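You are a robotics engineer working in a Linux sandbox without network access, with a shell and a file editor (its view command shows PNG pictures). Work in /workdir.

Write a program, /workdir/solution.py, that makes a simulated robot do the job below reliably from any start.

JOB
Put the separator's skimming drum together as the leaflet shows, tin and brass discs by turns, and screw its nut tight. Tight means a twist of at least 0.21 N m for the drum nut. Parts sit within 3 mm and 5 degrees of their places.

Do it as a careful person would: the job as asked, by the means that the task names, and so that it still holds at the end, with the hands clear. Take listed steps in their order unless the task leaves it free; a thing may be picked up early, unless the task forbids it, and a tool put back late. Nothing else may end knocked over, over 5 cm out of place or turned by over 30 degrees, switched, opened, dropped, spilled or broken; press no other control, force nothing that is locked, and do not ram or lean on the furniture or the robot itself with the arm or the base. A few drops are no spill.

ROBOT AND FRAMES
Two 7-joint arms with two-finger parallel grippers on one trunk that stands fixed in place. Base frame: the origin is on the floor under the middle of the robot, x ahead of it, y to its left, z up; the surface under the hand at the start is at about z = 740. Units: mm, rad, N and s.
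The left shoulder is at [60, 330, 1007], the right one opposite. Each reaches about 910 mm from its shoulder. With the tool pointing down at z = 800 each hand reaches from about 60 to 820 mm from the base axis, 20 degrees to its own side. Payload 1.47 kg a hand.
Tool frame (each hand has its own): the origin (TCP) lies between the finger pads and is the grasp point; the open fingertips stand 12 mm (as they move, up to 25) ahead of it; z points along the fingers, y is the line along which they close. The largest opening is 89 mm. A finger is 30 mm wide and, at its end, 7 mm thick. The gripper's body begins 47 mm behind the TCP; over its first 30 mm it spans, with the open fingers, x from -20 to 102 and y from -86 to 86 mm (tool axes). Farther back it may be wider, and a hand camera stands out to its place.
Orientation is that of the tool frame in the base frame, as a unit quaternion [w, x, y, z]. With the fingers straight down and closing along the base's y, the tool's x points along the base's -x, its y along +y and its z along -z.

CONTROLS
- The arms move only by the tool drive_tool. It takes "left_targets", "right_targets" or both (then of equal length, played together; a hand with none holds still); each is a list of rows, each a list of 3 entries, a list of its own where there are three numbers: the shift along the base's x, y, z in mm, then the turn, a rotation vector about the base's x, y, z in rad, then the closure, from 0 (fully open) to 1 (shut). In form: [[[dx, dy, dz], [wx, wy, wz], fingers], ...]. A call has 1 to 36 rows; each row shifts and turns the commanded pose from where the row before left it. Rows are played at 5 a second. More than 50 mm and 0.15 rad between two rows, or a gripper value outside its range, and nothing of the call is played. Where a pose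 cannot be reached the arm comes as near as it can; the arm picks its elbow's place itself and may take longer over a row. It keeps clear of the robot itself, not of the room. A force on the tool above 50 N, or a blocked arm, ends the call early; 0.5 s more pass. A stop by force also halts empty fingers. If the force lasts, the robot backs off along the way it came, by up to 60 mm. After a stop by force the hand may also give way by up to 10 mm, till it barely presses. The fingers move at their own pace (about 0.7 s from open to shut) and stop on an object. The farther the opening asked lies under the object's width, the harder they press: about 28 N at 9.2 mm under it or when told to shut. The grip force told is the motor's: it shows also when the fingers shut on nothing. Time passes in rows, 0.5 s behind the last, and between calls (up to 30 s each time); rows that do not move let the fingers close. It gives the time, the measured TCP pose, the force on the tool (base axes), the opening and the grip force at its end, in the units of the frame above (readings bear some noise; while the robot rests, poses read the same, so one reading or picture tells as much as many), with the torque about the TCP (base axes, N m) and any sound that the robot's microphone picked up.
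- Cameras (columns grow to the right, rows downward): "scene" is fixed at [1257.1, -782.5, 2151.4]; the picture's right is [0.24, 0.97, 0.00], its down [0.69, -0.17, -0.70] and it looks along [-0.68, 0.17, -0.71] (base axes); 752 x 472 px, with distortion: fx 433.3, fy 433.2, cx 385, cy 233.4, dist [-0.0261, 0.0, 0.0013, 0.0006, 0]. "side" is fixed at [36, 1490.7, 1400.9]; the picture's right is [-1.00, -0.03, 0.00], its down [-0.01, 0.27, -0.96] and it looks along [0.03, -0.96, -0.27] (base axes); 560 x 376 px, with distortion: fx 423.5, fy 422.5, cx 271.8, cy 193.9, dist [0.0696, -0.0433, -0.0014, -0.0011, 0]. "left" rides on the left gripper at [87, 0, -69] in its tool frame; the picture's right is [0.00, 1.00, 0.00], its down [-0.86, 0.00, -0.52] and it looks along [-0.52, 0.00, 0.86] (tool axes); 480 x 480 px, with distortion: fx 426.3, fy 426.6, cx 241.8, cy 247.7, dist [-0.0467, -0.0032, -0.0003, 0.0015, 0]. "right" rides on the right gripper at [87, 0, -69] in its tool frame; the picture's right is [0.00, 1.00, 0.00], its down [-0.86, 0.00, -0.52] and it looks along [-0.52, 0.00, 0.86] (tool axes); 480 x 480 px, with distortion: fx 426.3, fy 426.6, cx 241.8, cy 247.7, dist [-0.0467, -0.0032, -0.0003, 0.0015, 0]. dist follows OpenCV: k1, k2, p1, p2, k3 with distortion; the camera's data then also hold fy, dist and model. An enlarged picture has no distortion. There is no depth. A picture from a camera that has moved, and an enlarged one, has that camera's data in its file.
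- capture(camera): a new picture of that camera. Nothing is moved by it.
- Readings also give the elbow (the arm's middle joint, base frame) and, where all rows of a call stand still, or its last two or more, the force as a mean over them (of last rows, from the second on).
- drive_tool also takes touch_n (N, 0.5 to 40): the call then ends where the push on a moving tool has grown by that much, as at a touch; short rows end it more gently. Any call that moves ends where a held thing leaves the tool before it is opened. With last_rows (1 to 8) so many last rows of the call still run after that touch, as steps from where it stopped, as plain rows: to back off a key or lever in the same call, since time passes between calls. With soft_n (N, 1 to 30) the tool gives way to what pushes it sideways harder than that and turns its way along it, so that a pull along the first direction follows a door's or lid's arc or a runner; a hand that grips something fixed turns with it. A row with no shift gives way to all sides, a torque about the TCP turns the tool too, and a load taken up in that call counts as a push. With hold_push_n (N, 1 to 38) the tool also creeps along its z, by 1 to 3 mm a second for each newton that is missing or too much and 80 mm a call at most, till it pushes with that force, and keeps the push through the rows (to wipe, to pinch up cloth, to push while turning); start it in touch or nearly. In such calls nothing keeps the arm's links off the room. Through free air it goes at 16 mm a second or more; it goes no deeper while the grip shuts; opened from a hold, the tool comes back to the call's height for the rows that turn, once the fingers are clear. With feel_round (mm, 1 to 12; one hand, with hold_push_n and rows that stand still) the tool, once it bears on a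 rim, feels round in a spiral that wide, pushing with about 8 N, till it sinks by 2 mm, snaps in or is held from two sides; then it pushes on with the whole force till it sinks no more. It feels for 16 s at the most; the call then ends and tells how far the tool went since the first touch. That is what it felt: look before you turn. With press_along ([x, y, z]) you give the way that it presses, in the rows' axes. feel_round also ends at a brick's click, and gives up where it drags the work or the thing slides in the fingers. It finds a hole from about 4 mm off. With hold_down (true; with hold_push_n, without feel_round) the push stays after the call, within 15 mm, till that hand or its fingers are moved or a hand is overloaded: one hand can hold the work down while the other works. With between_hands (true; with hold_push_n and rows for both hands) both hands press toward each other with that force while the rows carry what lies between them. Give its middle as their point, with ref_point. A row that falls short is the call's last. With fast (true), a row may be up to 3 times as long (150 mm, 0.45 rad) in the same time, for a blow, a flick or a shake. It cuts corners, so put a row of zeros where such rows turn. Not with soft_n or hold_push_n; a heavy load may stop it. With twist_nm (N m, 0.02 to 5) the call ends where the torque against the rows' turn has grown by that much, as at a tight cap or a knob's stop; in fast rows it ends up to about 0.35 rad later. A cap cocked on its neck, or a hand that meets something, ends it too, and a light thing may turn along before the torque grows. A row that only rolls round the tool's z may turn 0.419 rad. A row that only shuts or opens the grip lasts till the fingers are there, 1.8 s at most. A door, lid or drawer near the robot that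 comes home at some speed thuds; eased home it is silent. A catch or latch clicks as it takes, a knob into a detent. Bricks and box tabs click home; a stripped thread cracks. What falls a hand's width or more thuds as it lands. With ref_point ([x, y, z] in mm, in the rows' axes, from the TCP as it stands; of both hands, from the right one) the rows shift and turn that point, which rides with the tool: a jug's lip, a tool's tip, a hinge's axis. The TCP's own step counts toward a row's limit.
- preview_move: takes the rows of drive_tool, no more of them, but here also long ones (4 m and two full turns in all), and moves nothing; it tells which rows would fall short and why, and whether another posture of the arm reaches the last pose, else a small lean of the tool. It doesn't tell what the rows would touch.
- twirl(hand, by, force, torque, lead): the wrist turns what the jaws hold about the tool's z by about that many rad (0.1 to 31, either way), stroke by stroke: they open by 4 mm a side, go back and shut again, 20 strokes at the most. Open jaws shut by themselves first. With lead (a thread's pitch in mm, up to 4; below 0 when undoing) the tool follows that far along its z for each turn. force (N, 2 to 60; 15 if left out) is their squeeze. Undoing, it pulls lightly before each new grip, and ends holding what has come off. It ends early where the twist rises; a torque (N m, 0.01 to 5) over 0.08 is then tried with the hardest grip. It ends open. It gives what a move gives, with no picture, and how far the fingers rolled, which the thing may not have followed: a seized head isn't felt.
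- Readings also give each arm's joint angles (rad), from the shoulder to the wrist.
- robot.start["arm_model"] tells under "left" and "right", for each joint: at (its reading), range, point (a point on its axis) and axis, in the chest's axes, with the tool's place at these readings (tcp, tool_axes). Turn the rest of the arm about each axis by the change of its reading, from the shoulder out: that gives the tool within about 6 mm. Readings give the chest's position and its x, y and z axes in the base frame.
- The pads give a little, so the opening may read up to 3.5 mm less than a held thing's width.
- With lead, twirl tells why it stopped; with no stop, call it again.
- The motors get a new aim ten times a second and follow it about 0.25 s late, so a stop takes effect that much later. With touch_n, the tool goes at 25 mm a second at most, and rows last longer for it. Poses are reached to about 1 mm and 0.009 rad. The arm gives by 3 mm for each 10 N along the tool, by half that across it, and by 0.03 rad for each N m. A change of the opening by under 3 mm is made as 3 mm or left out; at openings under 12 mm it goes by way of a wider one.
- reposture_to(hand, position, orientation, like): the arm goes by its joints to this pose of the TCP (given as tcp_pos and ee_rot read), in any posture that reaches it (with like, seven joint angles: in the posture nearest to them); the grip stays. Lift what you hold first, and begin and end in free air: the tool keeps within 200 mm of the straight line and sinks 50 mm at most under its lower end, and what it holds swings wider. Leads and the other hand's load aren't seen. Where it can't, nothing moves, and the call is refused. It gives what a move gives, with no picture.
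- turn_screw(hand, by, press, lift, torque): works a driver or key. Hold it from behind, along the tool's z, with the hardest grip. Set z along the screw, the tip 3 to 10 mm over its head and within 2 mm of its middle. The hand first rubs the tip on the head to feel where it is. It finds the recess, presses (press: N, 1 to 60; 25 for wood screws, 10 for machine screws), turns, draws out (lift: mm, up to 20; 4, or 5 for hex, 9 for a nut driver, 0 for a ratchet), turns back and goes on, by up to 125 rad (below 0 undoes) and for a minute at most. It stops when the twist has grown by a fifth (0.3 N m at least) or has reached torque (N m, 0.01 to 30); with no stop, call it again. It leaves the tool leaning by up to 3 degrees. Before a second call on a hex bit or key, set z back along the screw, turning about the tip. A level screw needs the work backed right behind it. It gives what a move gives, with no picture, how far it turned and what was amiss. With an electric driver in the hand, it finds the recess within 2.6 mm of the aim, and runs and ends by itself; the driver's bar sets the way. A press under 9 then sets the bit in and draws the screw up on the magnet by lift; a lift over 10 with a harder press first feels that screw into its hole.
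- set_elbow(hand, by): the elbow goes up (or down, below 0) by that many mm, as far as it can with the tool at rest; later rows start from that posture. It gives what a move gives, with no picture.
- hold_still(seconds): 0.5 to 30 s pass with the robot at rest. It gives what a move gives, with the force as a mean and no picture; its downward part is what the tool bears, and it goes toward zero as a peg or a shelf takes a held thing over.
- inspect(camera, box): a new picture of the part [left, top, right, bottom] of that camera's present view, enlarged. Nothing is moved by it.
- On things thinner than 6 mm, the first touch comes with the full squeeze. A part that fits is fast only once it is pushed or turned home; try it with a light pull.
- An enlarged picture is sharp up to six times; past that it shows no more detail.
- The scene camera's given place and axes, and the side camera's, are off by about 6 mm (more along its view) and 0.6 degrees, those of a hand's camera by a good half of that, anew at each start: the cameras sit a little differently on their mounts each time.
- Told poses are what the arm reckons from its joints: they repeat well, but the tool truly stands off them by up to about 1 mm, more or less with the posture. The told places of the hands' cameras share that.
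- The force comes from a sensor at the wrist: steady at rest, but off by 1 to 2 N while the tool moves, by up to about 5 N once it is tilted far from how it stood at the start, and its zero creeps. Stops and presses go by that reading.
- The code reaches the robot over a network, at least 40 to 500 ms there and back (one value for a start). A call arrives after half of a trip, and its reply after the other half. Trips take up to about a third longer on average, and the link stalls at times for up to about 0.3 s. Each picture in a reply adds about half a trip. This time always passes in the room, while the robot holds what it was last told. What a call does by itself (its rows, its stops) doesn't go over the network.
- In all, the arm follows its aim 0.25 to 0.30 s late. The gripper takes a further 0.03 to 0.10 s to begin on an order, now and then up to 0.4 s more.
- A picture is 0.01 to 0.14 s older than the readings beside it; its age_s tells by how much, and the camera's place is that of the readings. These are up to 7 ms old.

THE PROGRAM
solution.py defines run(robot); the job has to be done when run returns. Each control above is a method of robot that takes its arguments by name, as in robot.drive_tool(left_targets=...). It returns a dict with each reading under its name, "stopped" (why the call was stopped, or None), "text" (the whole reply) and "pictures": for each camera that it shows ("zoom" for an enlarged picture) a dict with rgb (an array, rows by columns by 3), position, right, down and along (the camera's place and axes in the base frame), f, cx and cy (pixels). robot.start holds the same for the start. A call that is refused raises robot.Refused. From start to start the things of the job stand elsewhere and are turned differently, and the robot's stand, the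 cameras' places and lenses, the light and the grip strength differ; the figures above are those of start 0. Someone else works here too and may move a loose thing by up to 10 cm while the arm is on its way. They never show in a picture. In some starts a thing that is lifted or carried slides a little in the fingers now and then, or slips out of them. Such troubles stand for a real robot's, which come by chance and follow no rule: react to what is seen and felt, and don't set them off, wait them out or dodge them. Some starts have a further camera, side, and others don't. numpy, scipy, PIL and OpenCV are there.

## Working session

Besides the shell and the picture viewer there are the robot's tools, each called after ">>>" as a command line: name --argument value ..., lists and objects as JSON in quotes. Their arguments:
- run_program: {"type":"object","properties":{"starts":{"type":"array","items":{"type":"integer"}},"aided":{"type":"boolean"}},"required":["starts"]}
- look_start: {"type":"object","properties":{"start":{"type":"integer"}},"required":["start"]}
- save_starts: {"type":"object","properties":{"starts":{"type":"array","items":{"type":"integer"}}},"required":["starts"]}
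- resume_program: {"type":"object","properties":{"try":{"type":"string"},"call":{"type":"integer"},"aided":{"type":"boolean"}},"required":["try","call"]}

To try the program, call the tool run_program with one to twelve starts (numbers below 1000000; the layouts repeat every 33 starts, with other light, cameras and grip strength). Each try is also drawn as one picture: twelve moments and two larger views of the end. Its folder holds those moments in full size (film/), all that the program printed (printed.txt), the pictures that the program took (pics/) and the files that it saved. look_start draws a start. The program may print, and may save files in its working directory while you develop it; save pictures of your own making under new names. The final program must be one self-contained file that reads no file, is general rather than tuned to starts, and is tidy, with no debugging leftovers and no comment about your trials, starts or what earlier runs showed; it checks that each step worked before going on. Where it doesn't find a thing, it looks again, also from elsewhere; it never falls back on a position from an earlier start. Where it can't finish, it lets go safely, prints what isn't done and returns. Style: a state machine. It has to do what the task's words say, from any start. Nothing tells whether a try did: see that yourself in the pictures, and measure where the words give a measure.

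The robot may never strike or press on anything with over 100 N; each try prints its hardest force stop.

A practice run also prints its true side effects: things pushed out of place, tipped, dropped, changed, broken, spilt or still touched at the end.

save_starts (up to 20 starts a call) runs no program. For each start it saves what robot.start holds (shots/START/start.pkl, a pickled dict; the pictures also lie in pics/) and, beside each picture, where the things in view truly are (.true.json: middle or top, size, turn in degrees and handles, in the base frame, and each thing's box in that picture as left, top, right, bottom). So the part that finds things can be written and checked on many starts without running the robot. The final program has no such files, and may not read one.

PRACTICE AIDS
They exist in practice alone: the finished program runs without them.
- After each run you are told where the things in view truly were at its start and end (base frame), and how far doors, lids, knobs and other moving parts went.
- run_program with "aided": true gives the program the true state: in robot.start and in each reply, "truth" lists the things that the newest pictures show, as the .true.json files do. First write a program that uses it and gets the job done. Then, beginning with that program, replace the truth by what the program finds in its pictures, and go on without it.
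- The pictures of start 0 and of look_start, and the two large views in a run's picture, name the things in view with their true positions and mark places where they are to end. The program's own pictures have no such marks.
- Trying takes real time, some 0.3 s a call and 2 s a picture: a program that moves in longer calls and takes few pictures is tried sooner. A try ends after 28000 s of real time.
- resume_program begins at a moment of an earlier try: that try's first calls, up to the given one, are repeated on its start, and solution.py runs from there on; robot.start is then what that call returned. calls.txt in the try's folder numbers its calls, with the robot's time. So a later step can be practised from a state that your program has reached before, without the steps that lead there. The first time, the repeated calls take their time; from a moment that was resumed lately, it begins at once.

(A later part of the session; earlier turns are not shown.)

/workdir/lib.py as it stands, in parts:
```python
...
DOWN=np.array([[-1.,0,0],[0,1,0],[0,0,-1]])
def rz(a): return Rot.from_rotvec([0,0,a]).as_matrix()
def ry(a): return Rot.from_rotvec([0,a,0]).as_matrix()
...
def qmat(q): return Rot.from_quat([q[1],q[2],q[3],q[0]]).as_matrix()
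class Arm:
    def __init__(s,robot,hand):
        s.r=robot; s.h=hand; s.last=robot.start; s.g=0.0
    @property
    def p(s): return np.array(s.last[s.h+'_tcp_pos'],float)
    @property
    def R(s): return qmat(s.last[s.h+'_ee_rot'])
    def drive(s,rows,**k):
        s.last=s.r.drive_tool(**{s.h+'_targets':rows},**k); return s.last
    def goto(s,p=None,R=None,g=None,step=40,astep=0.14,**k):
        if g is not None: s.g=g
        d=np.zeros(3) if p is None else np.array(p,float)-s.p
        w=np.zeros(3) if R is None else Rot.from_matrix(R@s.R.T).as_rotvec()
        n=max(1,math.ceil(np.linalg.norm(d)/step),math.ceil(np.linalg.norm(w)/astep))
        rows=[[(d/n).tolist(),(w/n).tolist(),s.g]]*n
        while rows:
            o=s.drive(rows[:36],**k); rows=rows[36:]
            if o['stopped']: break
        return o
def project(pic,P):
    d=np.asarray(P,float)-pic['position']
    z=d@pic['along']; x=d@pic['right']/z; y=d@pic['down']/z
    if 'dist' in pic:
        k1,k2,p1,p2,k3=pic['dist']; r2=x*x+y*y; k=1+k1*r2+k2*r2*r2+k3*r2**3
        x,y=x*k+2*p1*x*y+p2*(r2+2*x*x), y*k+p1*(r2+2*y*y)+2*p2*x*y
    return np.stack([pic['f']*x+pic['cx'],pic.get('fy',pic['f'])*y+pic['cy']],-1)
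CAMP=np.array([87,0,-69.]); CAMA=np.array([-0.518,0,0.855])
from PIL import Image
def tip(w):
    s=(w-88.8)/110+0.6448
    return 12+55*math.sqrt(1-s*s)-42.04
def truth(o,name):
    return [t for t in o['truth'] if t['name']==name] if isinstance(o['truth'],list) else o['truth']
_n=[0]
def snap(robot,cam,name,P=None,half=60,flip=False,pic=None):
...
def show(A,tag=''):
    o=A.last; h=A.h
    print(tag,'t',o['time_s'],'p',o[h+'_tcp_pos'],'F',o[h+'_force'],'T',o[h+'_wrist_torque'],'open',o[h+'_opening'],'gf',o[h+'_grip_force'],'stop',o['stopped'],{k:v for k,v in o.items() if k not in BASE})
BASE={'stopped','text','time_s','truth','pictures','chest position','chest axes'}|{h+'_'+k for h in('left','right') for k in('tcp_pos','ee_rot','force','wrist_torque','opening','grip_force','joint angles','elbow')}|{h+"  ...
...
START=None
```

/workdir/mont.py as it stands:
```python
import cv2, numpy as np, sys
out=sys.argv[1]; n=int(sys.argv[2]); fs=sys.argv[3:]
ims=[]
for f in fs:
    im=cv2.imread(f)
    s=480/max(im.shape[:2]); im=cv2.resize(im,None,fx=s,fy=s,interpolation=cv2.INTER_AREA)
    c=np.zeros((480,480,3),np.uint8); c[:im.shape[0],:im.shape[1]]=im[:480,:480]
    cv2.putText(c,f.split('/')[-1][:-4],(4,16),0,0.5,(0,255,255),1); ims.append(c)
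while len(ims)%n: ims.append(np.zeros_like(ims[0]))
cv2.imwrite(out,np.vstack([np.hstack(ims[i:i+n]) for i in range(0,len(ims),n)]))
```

View /workdir/view/a.png

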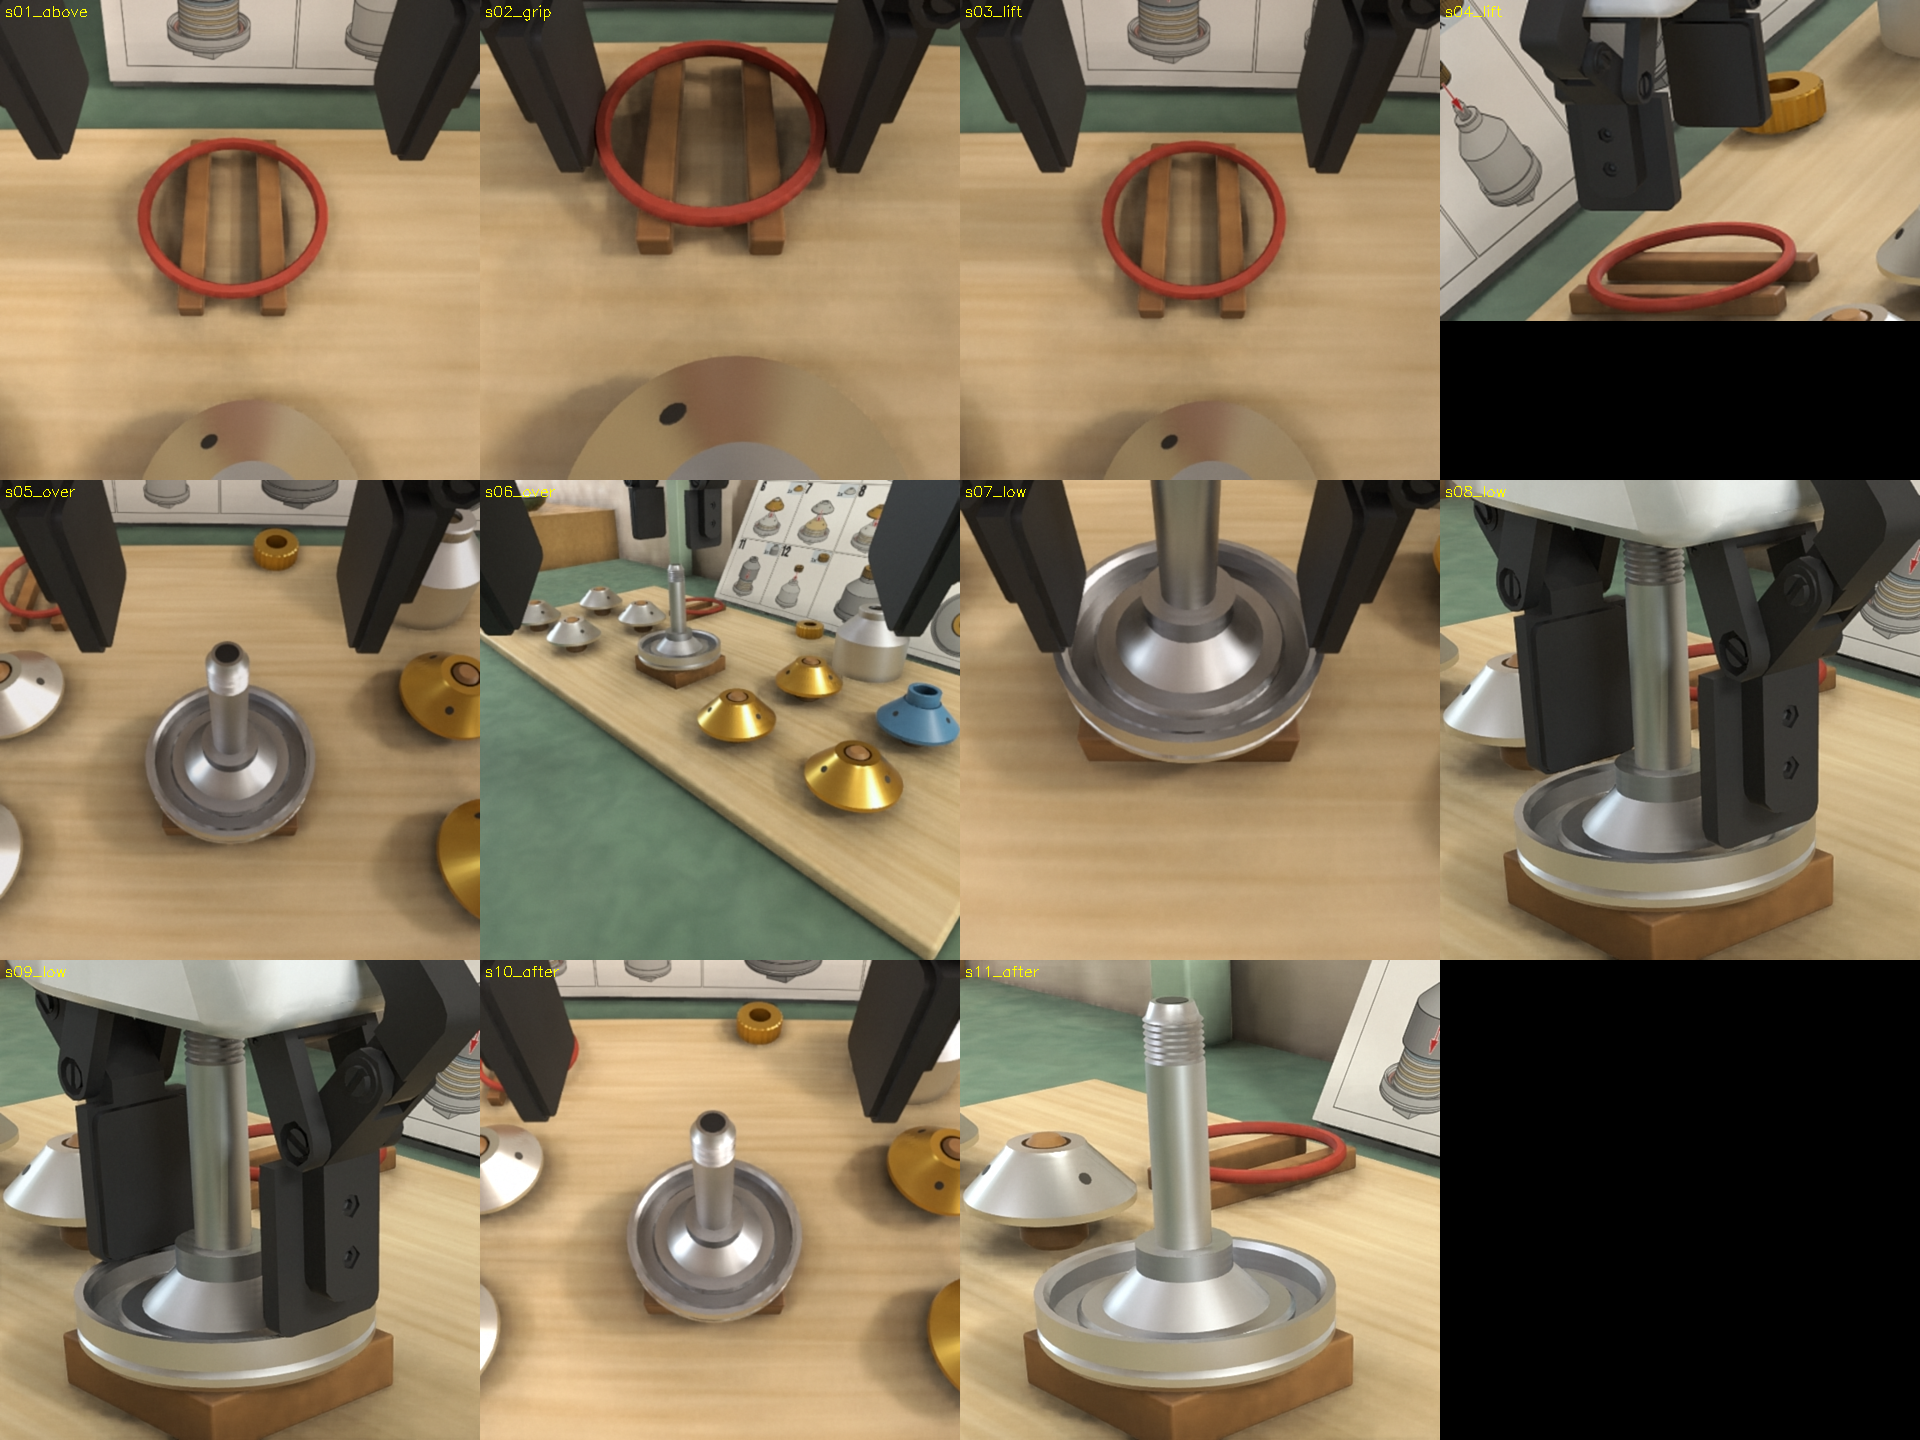

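```bash
cd /workdir; R=runs/007_start0; ls $R/pics | tr '\n' ' '; cat > /tmp/f.py <<'E'
import cv2, json, numpy as np, sys
sys.path.insert(0,'/workdir')
from lib import *
def load(f):
    p={k:(np.array(v) if isinstance(v,list) else v) for k,v in json.load(open(f[:-4]+'.json')).items()}
    p['rgb']=cv2.imread(f)[...,::-1].copy(); return p
import glob
fs=sorted(glob.glob('/workdir/runs/007_start0/pics/*left.png'))
print(fs)
out=[]
for f,tcp,w in ((fs[1],[730.3,130,818.9],78.7),(fs[2],[730,130.3,777.6],59.9)):
    p=load(f); print(p['position'],p['along'])
    im=cv2.resize(np.clip(p['rgb'][...,::-1].astype(float)**0.7*5.5,0,255).astype(np.uint8),None,fx=2,fy=2,interpolation=cv2.INTER_CUBIC)
    for z,c in((12,(0,255,0)),(16,(255,0,0)),(20,(0,255,255))):
        for s in(-1,1):
            pts=np.array([[15,s*(w/2+7),z],[15,s*w/2,z],[-15,s*w/2,z]])@DOWN.T+tcp
            u=(project(p,pts)+0.5)*2-0.5
            cv2.polylines(im,[u.round().astype(np.int32)],False,c,1)
    out.append(im[500:])
cv2.imwrite('/workdir/view/a.png',np.vstack(out))
E
python3 /tmp/f.py
```

```text
000_left.json 000_left.png 000_right.json 000_right.png 000_scene.json 000_scene.png 000_side.json 000_side.png 025_left.json 025_left.png 033_left.json 033_left.png 036_left.json 036_left.png 037_zoom.json 037_zoom.png 042_left.json 042_left.png 043_right.json 043_right.png 046_left.json 046_left.png 047_right.json 047_right.png 048_zoom.json 048_zoom.png 050_right.json 050_right.png 051_zoom.json 051_zoom.png 055_left.json 055_left.png 056_right.json 056_right.png 057_zoom.json 057_zoom.png ['/workdir/runs/007_start0/pics/000_left.png', '/workdir/runs/007_start0/pics/025_left.png', '/workdir/runs/007_start0/pics/033_left.png', '/workdir/runs/007_start0/pics/036_left.png', '/workdir/runs/007_start0/pics/042_left.png',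 '/workdir/runs/007_start0/pics/046_left.png', '/workdir/runs/007_start0/pics/055_left.png']
[644.2 129.8 888.9] [ 0.5174 -0.0011 -0.8558]
[644.3 130.2 847.7] [ 0.5177 -0.0015 -0.8556]
```

View /workdir/view/a.png

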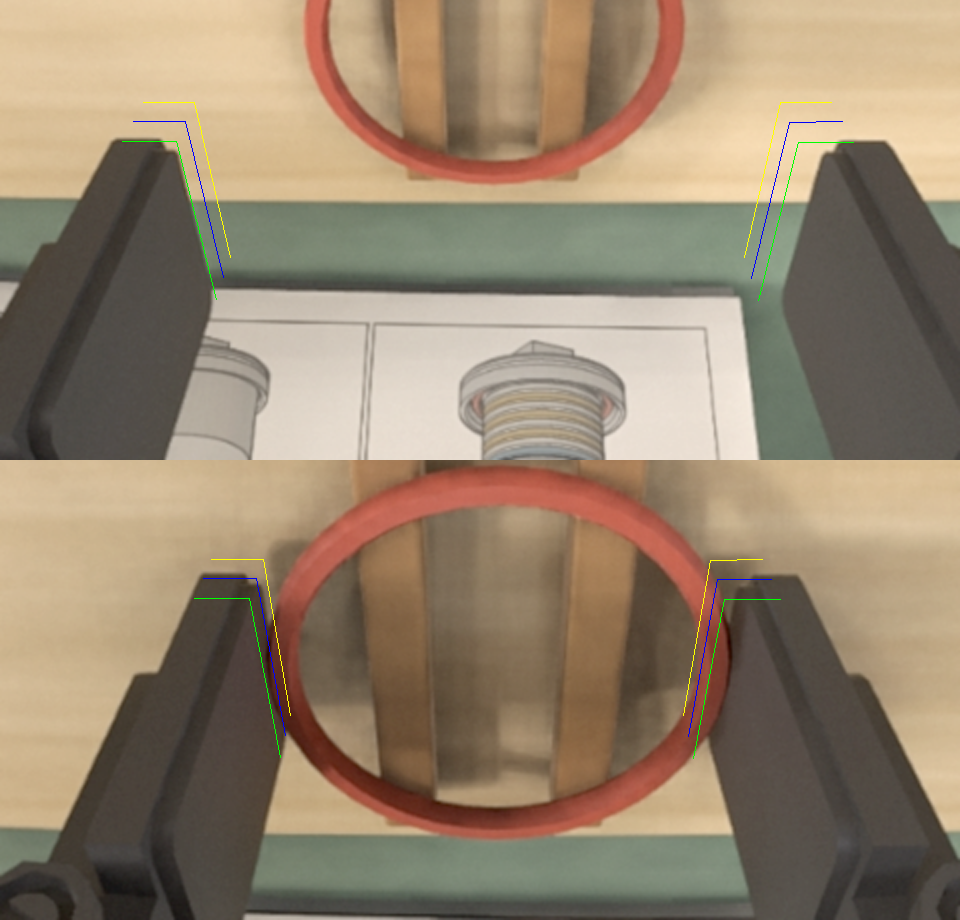

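```bash
cd /workdir; python3 - <<'E'
s=open('lib.py').read()
a=s.index('class Arm'); b=s.index('def project')
s=s[:a]+'''class Arm:
    def __init__(s,robot,hand):
        s.r=robot; s.h=hand; s.last=robot.start; s.g=1-robot.start[hand+'_opening']/88.8
        s.g=float(np.clip(s.g,0,1))
        s.cp=s.p; s.cR=s.R
    @property
    def p(s): return np.array(s.last[s.h+'_tcp_pos'],float)
    @property
    def R(s): return qmat(s.last[s.h+'_ee_rot'])
    def drive(s,rows,**k):
        s.last=s.r.drive_tool(**{s.h+'_targets':rows},**k)
        if s.last['stopped'] or 'out of reach' in s.last['text']:
            s.cp=s.p; s.cR=s.R
        else:
            for d,w,g in rows:
                s.cp=s.cp+d; s.cR=Rot.from_rotvec(w).as_matrix()@s.cR
        return s.last
    def goto(s,p=None,R=None,g=None,w=None,step=40,astep=0.14,settle=0,**k):
        if g is not None: s.g=g
        if w is not None: s.g=float(np.clip(1-w/88.9,0,1))
        d=np.zeros(3) if p is None else np.array(p,float)-s.cp
        w=np.zeros(3) if R is None else Rot.from_matrix(R@s.cR.T).as_rotvec()
        n=max(1,math.ceil(np.linalg.norm(d)/step),math.ceil(np.linalg.norm(w)/astep))
        rows=[[(d/n).tolist(),(w/n).tolist(),s.g]]*n+[[[0,0,0],[0,0,0],s.g]]*settle
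        while rows:
            o=s.drive(rows[:36],**k); rows=rows[36:]
            if o['stopped']: break
        return o
'''+s[b:]
s=s.replace("'stop',o['stopped'],{k:v for k,v in o.items() if k not in BASE})","'cmd',A.cp.round(1),'stop',(o['stopped'] or '')[:60],{k[:25]:str(v)[:200] for k,v in o.items() if k not in BASE and 'mean force' not in k and 'stopped' not in k})")
s=s.replace('''return [t for t in o['truth'] if t['name']==name] if isinstance(o['truth'],list) else o['truth']''','''return [(t['centre'],t['yaw'],t['tilt']) for t in o['truth'] if t['name']==name]''')
open('lib.py','w').write(s)
E
cat > t1.py <<'E'
def run(robot):
    global START; START=robot.start
    L=Arm(robot,'left'); Rr=Arm(robot,'right')
    Rr.goto([440,-200,900],rz(0.8)@ry(-0.5)@DOWN); show(Rr)
    L.goto([440,130,850],DOWN); show(L)
    for w in (89,78,65,54,30,4):
        L.goto([440,130,772],w=w,settle=3); show(L)
        L.goto([440,130,745],touch_n=2,step=1); show(L,w)
        L.goto(settle=2); show(L,w)
    L.goto([440,130,850],w=78)
    L.goto([730,130,850],settle=2); show(L); L.goto([730,130,773],settle=3); show(L)
    for w in (66,62,58,54):
        L.goto(w=w); show(L,w)
    snap(robot,'left','grip')
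    L.goto([730,130,820],step=10); show(L)
    o=snap(robot,'left','lift'); print(truth(o,'sealing ring'))
    snap(robot,'side','lift',[730,130,800])
    L.goto([690,130,885]); L.goto([600,10,885],settle=2); show(L)
    o=snap(robot,'left','over'); print(truth(o,'sealing ring'))
    L.goto([600,10,803],touch_n=3); show(L)
    o=snap(robot,'left','low'); print(truth(o,'sealing ring'))
    snap(robot,'right','low',[600,10,800])
    L.goto(w=72); show(L)
    L.goto([600,10,880]); 
    o=snap(robot,'left','after'); print(truth(o,'sealing ring'))
    snap(robot,'right','after',[600,10,800])
E
cat lib.py t1.py > solution.py
```

```text
(no output)
```

>>> run_program --starts '[0]' --aided true

```text
start 0: the program ran to its end; ended at 72 s after 43 calls; force stops 0; side effects: none; picture: runs/008_start0/film.png
truly, at the start (base frame, mm): sealing ring middle [730.0, 130.0, 762.0], turned -90.0 degrees; tin disc middle [555.0, 125.0, 775.0], turned -90.0 degrees; brass disc middle [555.0, -105.0, 775.0], turned -90.0 degrees; tin disc middle [555.0, 215.0, 775.0], turned -90.0 degrees; brass disc middle [555.0, -195.0, 775.0], turned -90.0 degrees; tin disc middle [640.0, 125.0, 775.0], turned -90.0 degrees; brass disc middle [640.0, -105.0, 775.0], turned -90.0 degrees; tin disc middle [640.0, 215.0, 775.0], turned -90.0 degrees; dividing disc middle [640.0, -195.0, 779.0], turned -90.0 degrees; drum hood middle [730.0, -110.0, 781.0], turned -90.0 degrees; drum nut middle [765.0, -19.0, 758.0], turned 151.0 degrees; drum foot middle [600.0, 10.0, 800.0], turned -90.0 degrees; drying board middle [640.0, 10.0, 763.0], turned -90.0 degrees
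truly, at the end (base frame, mm): sealing ring middle [730.0, 130.0, 762.0], turned -90.0 degrees; tin disc middle [555.0, 125.0, 775.0], turned -90.0 degrees; brass disc middle [555.0, -105.0, 775.0], turned -90.0 degrees; tin disc middle [555.0, 215.0, 775.0], turned -90.0 degrees; brass disc middle [555.0, -195.0, 775.0], turned -90.0 degrees; tin disc middle [640.0, 125.0, 775.0], turned -90.0 degrees; brass disc middle [640.0, -105.0, 775.0], turned -90.0 degrees; tin disc middle [640.0, 215.0, 775.0], turned -90.0 degrees; dividing disc middle [640.0, -195.0, 779.0], turned -90.0 degrees; drum hood middle [730.0, -110.0, 781.0], turned -90.0 degrees; drum nut middle [765.0, -19.0, 758.0], turned 151.0 degrees; drum foot middle [600.0, 10.0, 800.0], turned -90.0 degrees; drying board middle [640.0, 10.0, 763.0], turned -90.0 degrees; skimming drum leaflet middle [909.0, -21.0, 873.0], turned -91.0 degrees; yellow t-shirt middle [643.0, 319.0, 572.0], its own corners (two of the hem, then the upper outer ends) [[564.0, 315.0, 541.0], [636.0, 323.0, 541.0], [692.0, 221.0, 541.0], [588.0, 396.0, 541.0]], the middle of its top edge [727.0, 297.0, 545.0], 21% lying open
130.3, 761.9] F [0.1, 0.2, 0.0] T [-0.04, 0.0, 0.0] open 54.0 gf 0.0 cmd [440.4 130.3 761.9] stop stopped in row 12 (left hand): the force on the tool changed {}
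54 t 32.8 p [440.5, 130.2, 761.9] F [-0.2, 0.4, 0.0] T [-0.08, -0.04, 0.0] open 54.0 gf 0.1 cmd [440.4 130.3 761.9] stop  {}
 t 34.4 p [439.7, 130.4, 772.1] F [0.0, 0.1, -0.2] T [-0.03, 0.01, -0.01] open 30.0 gf 0.0 cmd [440. 130. 772.] stop  {}
30 t 37.0 p [440.0, 130.1, 764.7] F [0.1, 0.3, -0.2] T [-0.04, 0.0, 0.01] open 30.0 gf 0.0 cmd [440.  130.1 764.7] stop stopped in row 9 (left hand): the force on the tool changed  {}
30 t 38.4 p [440.0, 130.1, 764.8] F [-0.1, 0.1, -0.1] T [-0.03, -0.03, 0.01] open 30.0 gf 0.1 cmd [440.  130.1 764.7] stop  {}
 t 40.0 p [439.9, 129.8, 771.9] F [-0.1, 0.1, -0.1] T [-0.03, -0.02, 0.01] open 3.9 gf 0.1 cmd [440. 130. 772.] stop  {}
4 t 42.7 p [440.2, 130.0, 764.6] F [0.0, 0.0, 0.0] T [-0.01, -0.03, 0.02] open 3.9 gf 0.1 cmd [440.2 130.  764.6] stop stopped in row 9 (left hand): the force on the tool changed  {}
4 t 44.1 p [440.2, 129.9, 764.6] F [-0.3, 0.0, 0.0] T [-0.01, -0.05, 0.01] open 3.9 gf 0.1 cmd [440.2 130.  764.6] stop  {}
 t 48.2 p [729.2, 130.1, 849.7] F [0.1, 0.5, -0.1] T [-0.09, -0.01, 0.0] open 78.1 gf 0.0 cmd [730. 130. 850.] stop  {}
 t 50.0 p [728.8, 130.2, 773.0] F [-0.3, 0.1, -0.3] T [-0.02, -0.05, 0.0] open 78.1 gf 0.1 cmd [730. 130. 773.] stop  {}
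66 t 51.3 p [728.9, 130.2, 773.1] F [-0.2, 0.3, -0.3] T [-0.05, -0.04, -0.01] open 66.1 gf 0.1 cmd [730. 130. 773.] stop  {}
62 t 52.8 p [728.9, 130.2, 773.1] F [-0.1, 0.0, -0.3] T [-0.01, -0.02, -0.01] open 62.4 gf 0.4 cmd [730. 130. 773.] stop  {}
58 t 54.0 p [728.9, 130.2, 773.1] F [0.2, 0.3, -0.2] T [-0.05, 0.03, 0.0] open 58.5 gf 0.2 cmd [730. 130. 773.] stop  {}
54 t 55.4 p [729.1, 130.0, 773.7] F [0.0, 0.7, 1.0] T [0.0, 0.01, -0.02] open 54.9 gf 0.9 cmd [730. 130. 773.] stop  {}
 t 57.7 p [729.2, 129.9, 820.7] F [-0.2, 0.2, 0.2] T [-0.03, -0.03, -0.01] open 54.3 gf 0.0 cmd [730. 130. 820.] stop  {}
[([730.0, 130.0, 762.0], -90.0, 0)]
 t 62.1 p [599.5, 10.2, 884.6] F [0.0, 0.1, -0.2] T [-0.02, -0.02, 0.02] open 54.3 gf 0.1 cmd [600.  10. 885.] stop  {}
[([730.0, 130.0, 762.0], -90.0, 0)]
 t 66.7 p [599.1, 10.2, 803.3] F [0.3, 0.2, 0.1] T [-0.03, 0.04, 0.0] open 54.3 gf 0.2 cmd [600.  10. 803.] stop  {}
[([730.0, 130.0, 762.0], -90.0, 0)]
 t 69.5 p [598.9, 10.3, 803.0] F [0.0, 0.2, -0.1] T [-0.02, 0.0, 0.01] open 72.5 gf 0.1 cmd [600.  10. 803.] stop  {}
[([730.0, 130.0, 762.0], -90.0, 0)]
```

```bash
cd /workdir; R=runs/008_start0; cut -c1-150 $R/printed.txt | grep stopped; python3 mont.py view/a.png 4 $R/s0[1-4]*.png 
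```

```text
89 t 11.5 p [440.2, 130.1, 752.1] F [0.1, 0.0, 0.4] T [-0.02, 0.01, 0.01] open 88.8 gf 0.3 cmd [440.2 130.1 752.1] stop stopped in row 22 (left hand):
78 t 18.8 p [439.8, 129.4, 756.0] F [0.1, 0.1, 0.4] T [-0.03, 0.0, 0.01] open 78.1 gf 0.2 cmd [439.8 129.4 756. ] stop stopped in row 18 (left hand): 
65 t 25.3 p [439.6, 130.0, 759.9] F [-0.2, 0.3, 0.0] T [-0.07, -0.03, -0.02] open 64.7 gf 0.0 cmd [439.6 130.  759.9] stop stopped in row 14 (left han
54 t 31.4 p [440.4, 130.3, 761.9] F [0.1, 0.2, 0.0] T [-0.04, 0.0, 0.0] open 54.0 gf 0.0 cmd [440.4 130.3 761.9] stop stopped in row 12 (left hand): t
30 t 37.0 p [440.0, 130.1, 764.7] F [0.1, 0.3, -0.2] T [-0.04, 0.0, 0.01] open 30.0 gf 0.0 cmd [440.  130.1 764.7] stop stopped in row 9 (left hand): 
4 t 42.7 p [440.2, 130.0, 764.6] F [0.0, 0.0, 0.0] T [-0.01, -0.03, 0.02] open 3.9 gf 0.1 cmd [440.2 130.  764.6] stop stopped in row 9 (left hand): t
```

View /workdir/view/a.png

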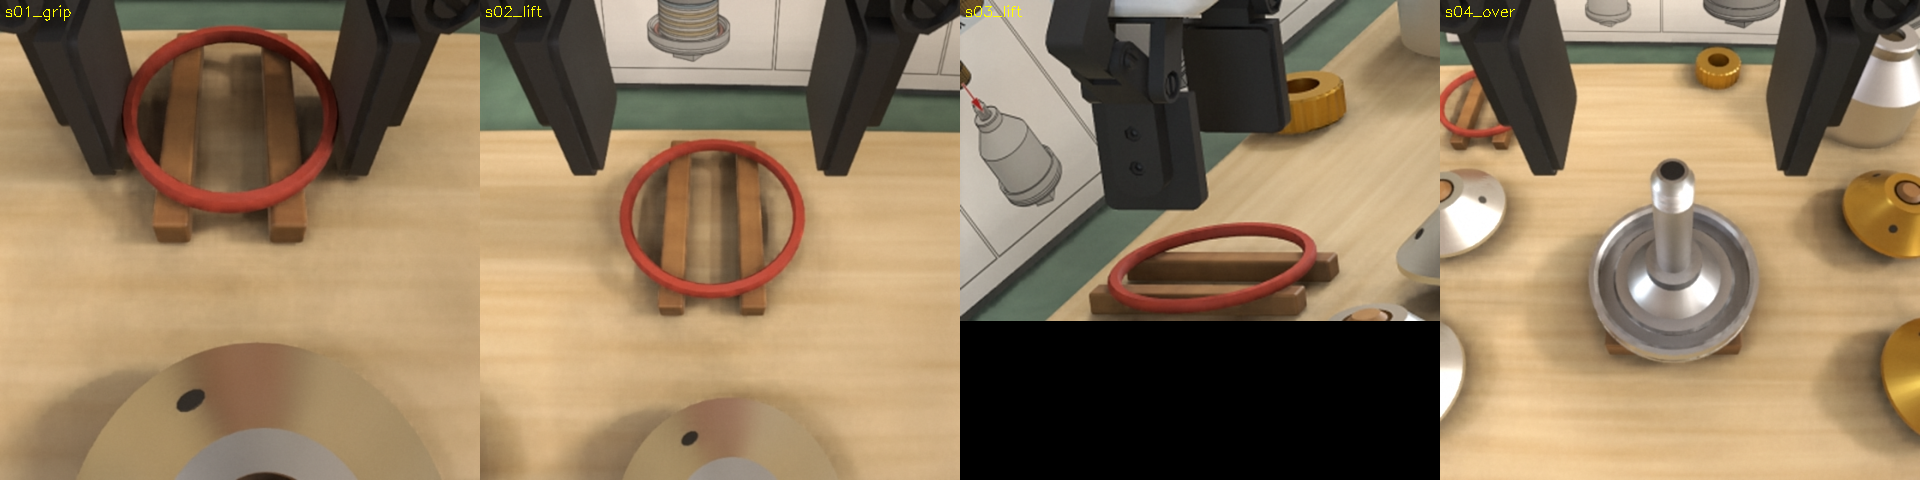

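```bash
cd /workdir; cat > t1.py <<'E'
def run(robot):
    global START; START=robot.start
    L=Arm(robot,'left'); Rr=Arm(robot,'right')
    Rr.goto([560,-90,880],rz(0.8)@ry(-0.5)@DOWN); show(Rr)
    L.goto([730,130,850],DOWN,w=78,settle=2); show(L)
    for w in (60,54,48,42,36):
        z=755+tip(w)
        L.goto([730,130,z],settle=3); L.goto(w=w,settle=2); show(L,w)
        snap(robot,'left','grip%d'%w)
        L.goto([730,130,z+12],step=2,settle=2); show(L)
        o=snap(robot,'right','lift%d'%w,[730,130,770],50); print(truth(o,'sealing ring'))
        L.goto([730,130,z],step=3,settle=2); L.goto(w=78)
E
cat lib.py t1.py > solution.py
```

```text
(no output)
```

>>> run_program --starts '[0]' --aided true

```text
start 0: the program ran to its end; ended at 62 s after 42 calls; force stops 0; side effects: none; picture: runs/009_start0/film.png
truly, at the start (base frame, mm): sealing ring middle [730.0, 130.0, 762.0], turned -90.0 degrees; tin disc middle [555.0, 125.0, 775.0], turned -90.0 degrees; brass disc middle [555.0, -105.0, 775.0], turned -90.0 degrees; tin disc middle [555.0, 215.0, 775.0], turned -90.0 degrees; brass disc middle [555.0, -195.0, 775.0], turned -90.0 degrees; tin disc middle [640.0, 125.0, 775.0], turned -90.0 degrees; brass disc middle [640.0, -105.0, 775.0], turned -90.0 degrees; tin disc middle [640.0, 215.0, 775.0], turned -90.0 degrees; dividing disc middle [640.0, -195.0, 779.0], turned -90.0 degrees; drum hood middle [730.0, -110.0, 781.0], turned -90.0 degrees; drum nut middle [765.0, -19.0, 758.0], turned 151.0 degrees; drum foot middle [600.0, 10.0, 800.0], turned -90.0 degrees; drying board middle [640.0, 10.0, 763.0], turned -90.0 degrees
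truly, at the end (base frame, mm): sealing ring middle [731.0, 131.0, 762.0], turned -90.0 degrees; tin disc middle [555.0, 125.0, 775.0], turned -90.0 degrees; brass disc middle [555.0, -105.0, 775.0], turned -90.0 degrees; tin disc middle [555.0, 215.0, 775.0], turned -90.0 degrees; brass disc middle [555.0, -195.0, 775.0], turned -90.0 degrees; tin disc middle [640.0, 125.0, 775.0], turned -90.0 degrees; brass disc middle [640.0, -105.0, 775.0], turned -90.0 degrees; tin disc middle [640.0, 215.0, 775.0], turned -90.0 degrees; dividing disc middle [640.0, -195.0, 779.0], turned -90.0 degrees; drum hood middle [730.0, -110.0, 781.0], turned -90.0 degrees; drum nut middle [765.0, -19.0, 758.0], turned 151.0 degrees; drum foot middle [600.0, 10.0, 800.0], turned -90.0 degrees; drying board middle [640.0, 10.0, 763.0], turned -90.0 degrees; skimming drum leaflet middle [909.0, -21.0, 873.0], turned -91.0 degrees; yellow t-shirt middle [643.0, 319.0, 572.0], its own corners (two of the hem, then the upper outer ends) [[564.0, 315.0, 541.0], [636.0, 323.0, 541.0], [692.0, 221.0, 541.0], [588.0, 396.0, 541.0]], the middle of its top edge [727.0, 297.0, 545.0], 21% lying open; one-litre beetroot jar middle [1135.0, -15.0, 760.0], turned 8.0 degrees
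 t 2.1 p [559.2, -89.3, 880.2] F [0.1, 0.2, 0.4] T [-0.06, 0.03, 0.01] open 88.8 gf 0.0 cmd [560. -90. 880.] stop  {}
 t 5.7 p [730.0, 130.6, 849.9] F [-0.1, 0.0, 0.0] T [-0.02, -0.03, 0.01] open 78.1 gf 0.1 cmd [730. 130. 850.] stop  {}
60 t 9.1 p [730.2, 130.8, 776.0] F [0.1, 0.2, 0.2] T [-0.04, 0.0, 0.01] open 60.5 gf 0.6 cmd [730.  130.  775.8] stop  {}
 t 12.0 p [729.7, 130.6, 787.2] F [-0.2, 0.3, 0.0] T [-0.07, -0.02, -0.01] open 59.9 gf 0.1 cmd [730.  130.  787.8] stop  {}
[([730.0, 131.0, 762.0], -90.0, 0)]
54 t 20.6 p [730.1, 130.6, 776.7] F [0.0, 0.1, 0.0] T [-0.04, -0.01, 0.0] open 54.3 gf 0.9 cmd [730.  130.  776.9] stop  {}
 t 23.6 p [729.8, 130.5, 788.6] F [0.1, 0.0, 0.2] T [-0.01, 0.02, 0.01] open 54.0 gf 0.1 cmd [730.  130.  788.9] stop  {}
[([730.0, 130.0, 762.0], -90.0, 0)]
48 t 32.1 p [730.2, 130.2, 777.4] F [0.0, 0.2, 0.7] T [-0.08, -0.04, -0.01] open 48.4 gf 0.8 cmd [730.  130.  777.9] stop  {}
 t 35.1 p [730.3, 130.5, 789.4] F [-0.1, 0.1, -0.2] T [-0.04, -0.02, 0.0] open 47.9 gf 0.0 cmd [730.  130.  789.9] stop  {}
[([730.0, 131.0, 762.0], -90.0, 0)]
42 t 43.2 p [730.0, 130.7, 778.3] F [-0.1, 0.2, 0.3] T [-0.06, -0.02, 0.01] open 42.8 gf 0.7 cmd [730.  130.  778.6] stop  {}
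 t 46.2 p [730.1, 130.4, 790.6] F [-0.3, 0.3, 0.0] T [-0.07, -0.05, 0.0] open 42.0 gf 0.1 cmd [730.  130.  790.6] stop  {}
[([730.0, 131.0, 762.0], -90.0, 0)]
36 t 54.4 p [729.5, 130.3, 779.1] F [0.2, -0.1, 1.0] T [-0.04, -0.03, 0.0] open 36.7 gf 1.2 cmd [730.  130.  779.2] stop  {}
 t 57.4 p [730.2, 130.2, 791.1] F [0.1, 0.1, -0.1] T [-0.03, -0.01, -0.01] open 36.1 gf 1.1 cmd [730.  130.  791.2] stop  {}
[([730.0, 130.0, 774.0], -90.0, 0)]
```

```bash
cd /workdir; R=$(ls -d runs/* | tail -1); python3 mont.py view/a.png 4 $R/s[0-9]*.png 
```

```text
(no output)
```

View /workdir/view/a.png

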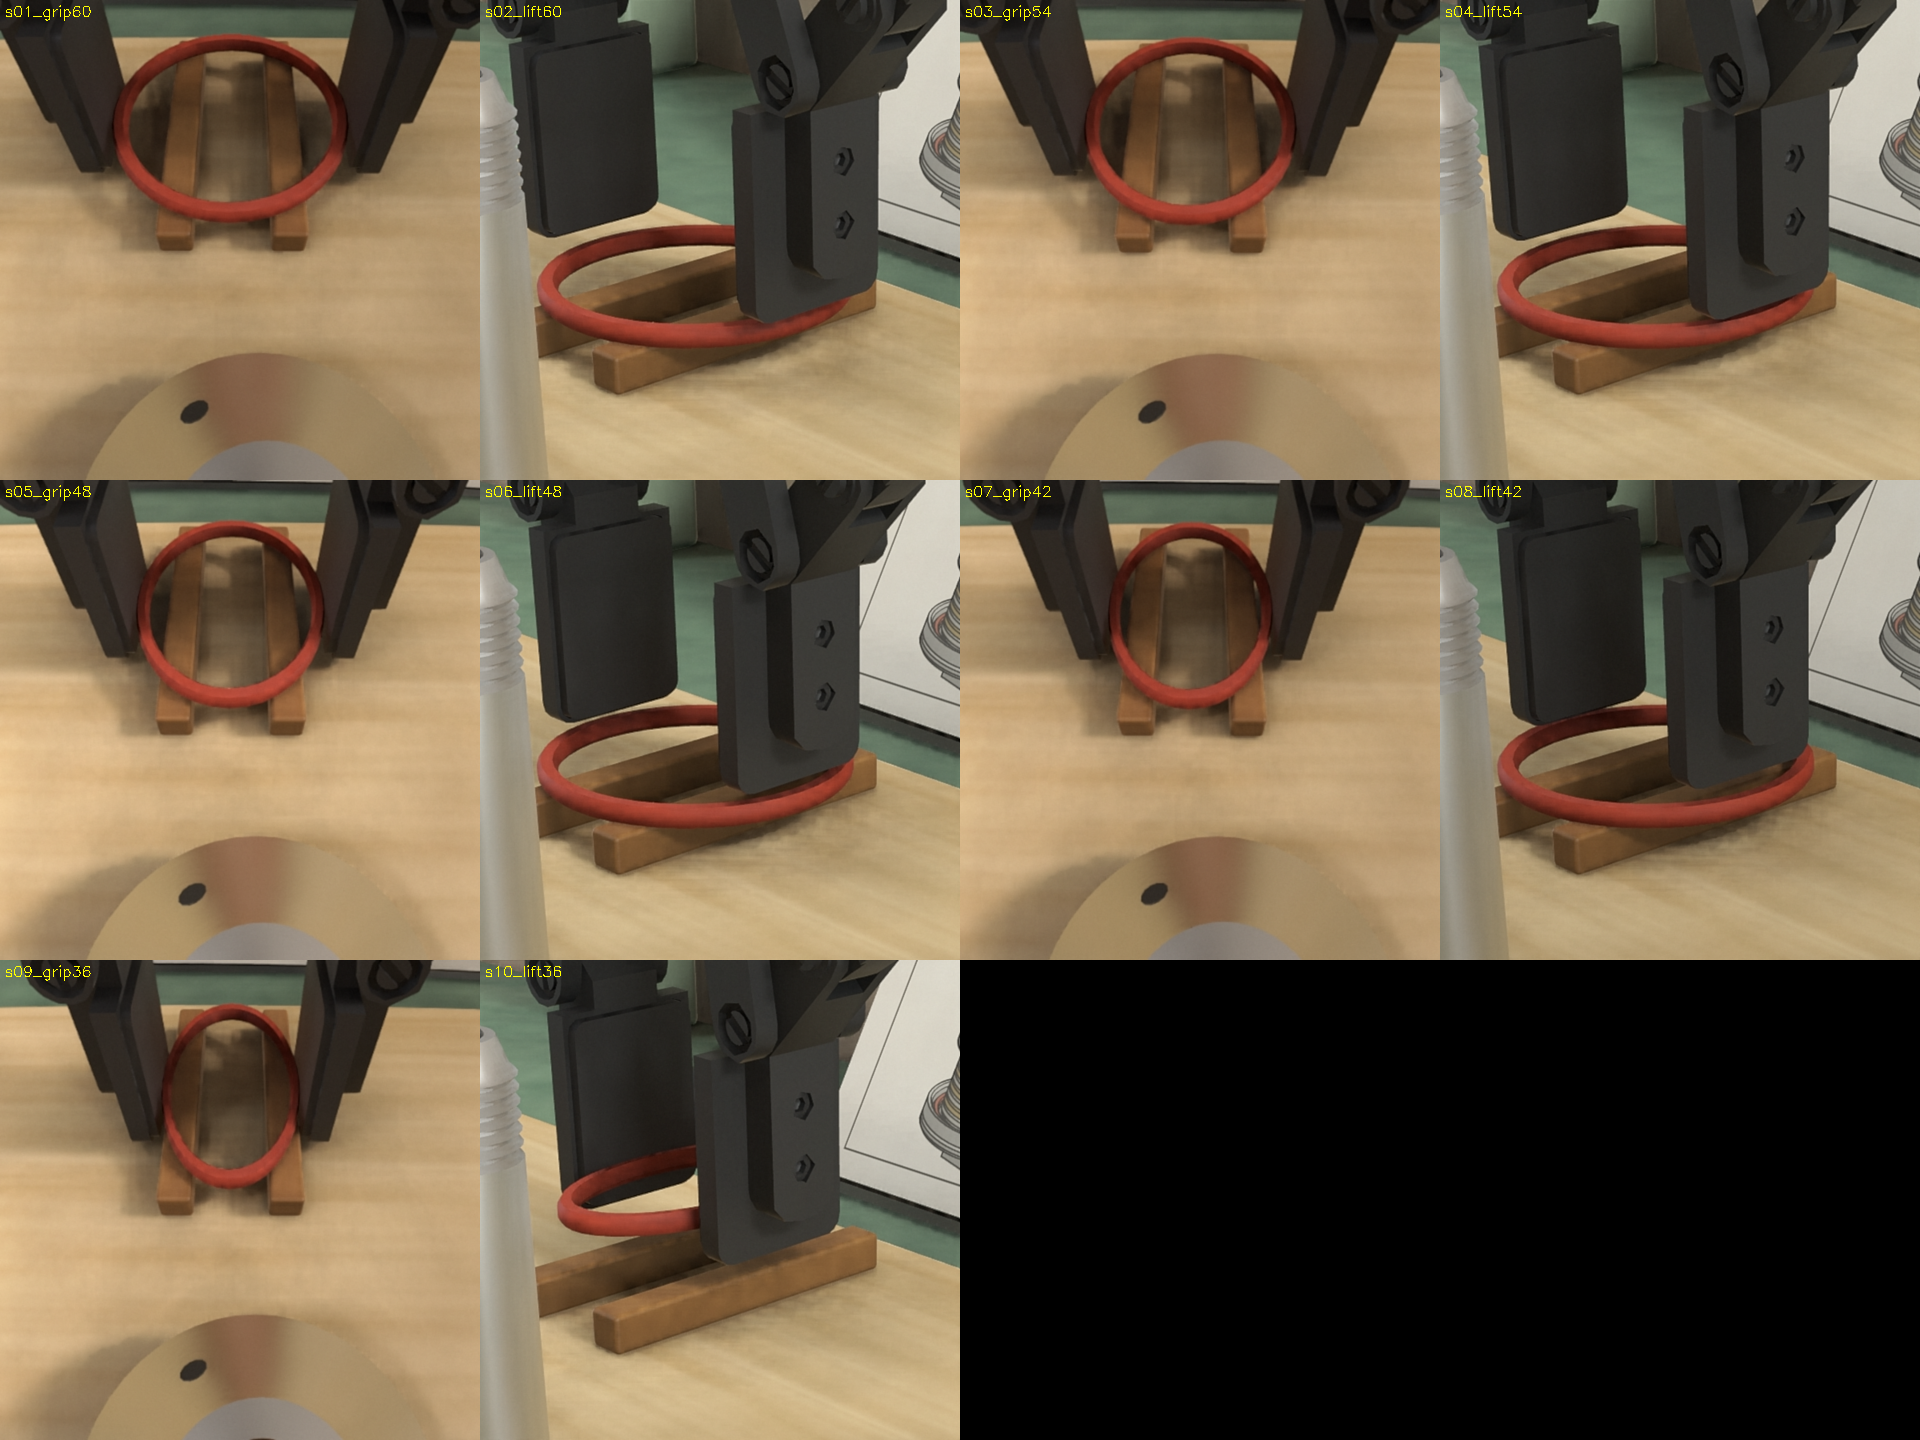

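```bash
cd /workdir; cat > t1.py <<'E'
def run(robot):
    global START; START=robot.start
    L=Arm(robot,'left'); Rr=Arm(robot,'right')
    Rr.goto([440,-200,900],rz(0.8)@ry(-0.5)@DOWN); show(Rr)
    L.goto([730,130,850],DOWN,w=78,settle=2); show(L)
    z=757+tip(36)
    L.goto([730,130,777],settle=3); L.goto([730,130,782],w=45,step=2,settle=2); show(L)
    for w in (36,32,28,24):
        L.goto(w=w,settle=2); show(L,w)
    L.goto([730,130,785],settle=2)
    o=snap(robot,'left','grip'); print(truth(o,'sealing ring'))
    L.goto([720,130,885],step=20); show(L)
    L.goto([600,10,885],settle=2); show(L)
    o=snap(robot,'left','over'); print(truth(o,'sealing ring'))
    L.goto([600,10,803],touch_n=3); show(L)
    o=snap(robot,'right','low',[600,10,800]); print(truth(o,'sealing ring'))
    L.goto(w=50); show(L)
    o=snap(robot,'right','w50',[600,10,800]); print(truth(o,'sealing ring'))
    L.goto(w=72); show(L)
    o=snap(robot,'right','w72',[600,10,800]); print(truth(o,'sealing ring'))
    L.goto([600,10,880]); 
    o=snap(robot,'left','after'); print(truth(o,'sealing ring'))
    # first tin disc
    L.goto([555,125,880],w=68,settle=2); L.goto([555,125,783],settle=3); show(L)
    L.goto(w=48,settle=2); show(L)
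    o=snap(robot,'left','disc'); print(truth(o,'tin disc'))
    L.goto([555,125,875],step=20); L.goto([600,10,875],settle=2); show(L)
    o=snap(robot,'left','disc'); print(truth(o,'tin disc'))
    L.goto([600,10,803],touch_n=3); show(L)
    o=snap(robot,'right','low',[600,10,800]); print(truth(o,'tin disc'))
    L.goto(w=64); show(L)
    L.goto([600,10,880]); 
    o=snap(robot,'right','after',[600,10,800]); print(truth(o,'tin disc'))
E
cat lib.py t1.py > solution.py
```

```text
(no output)
```

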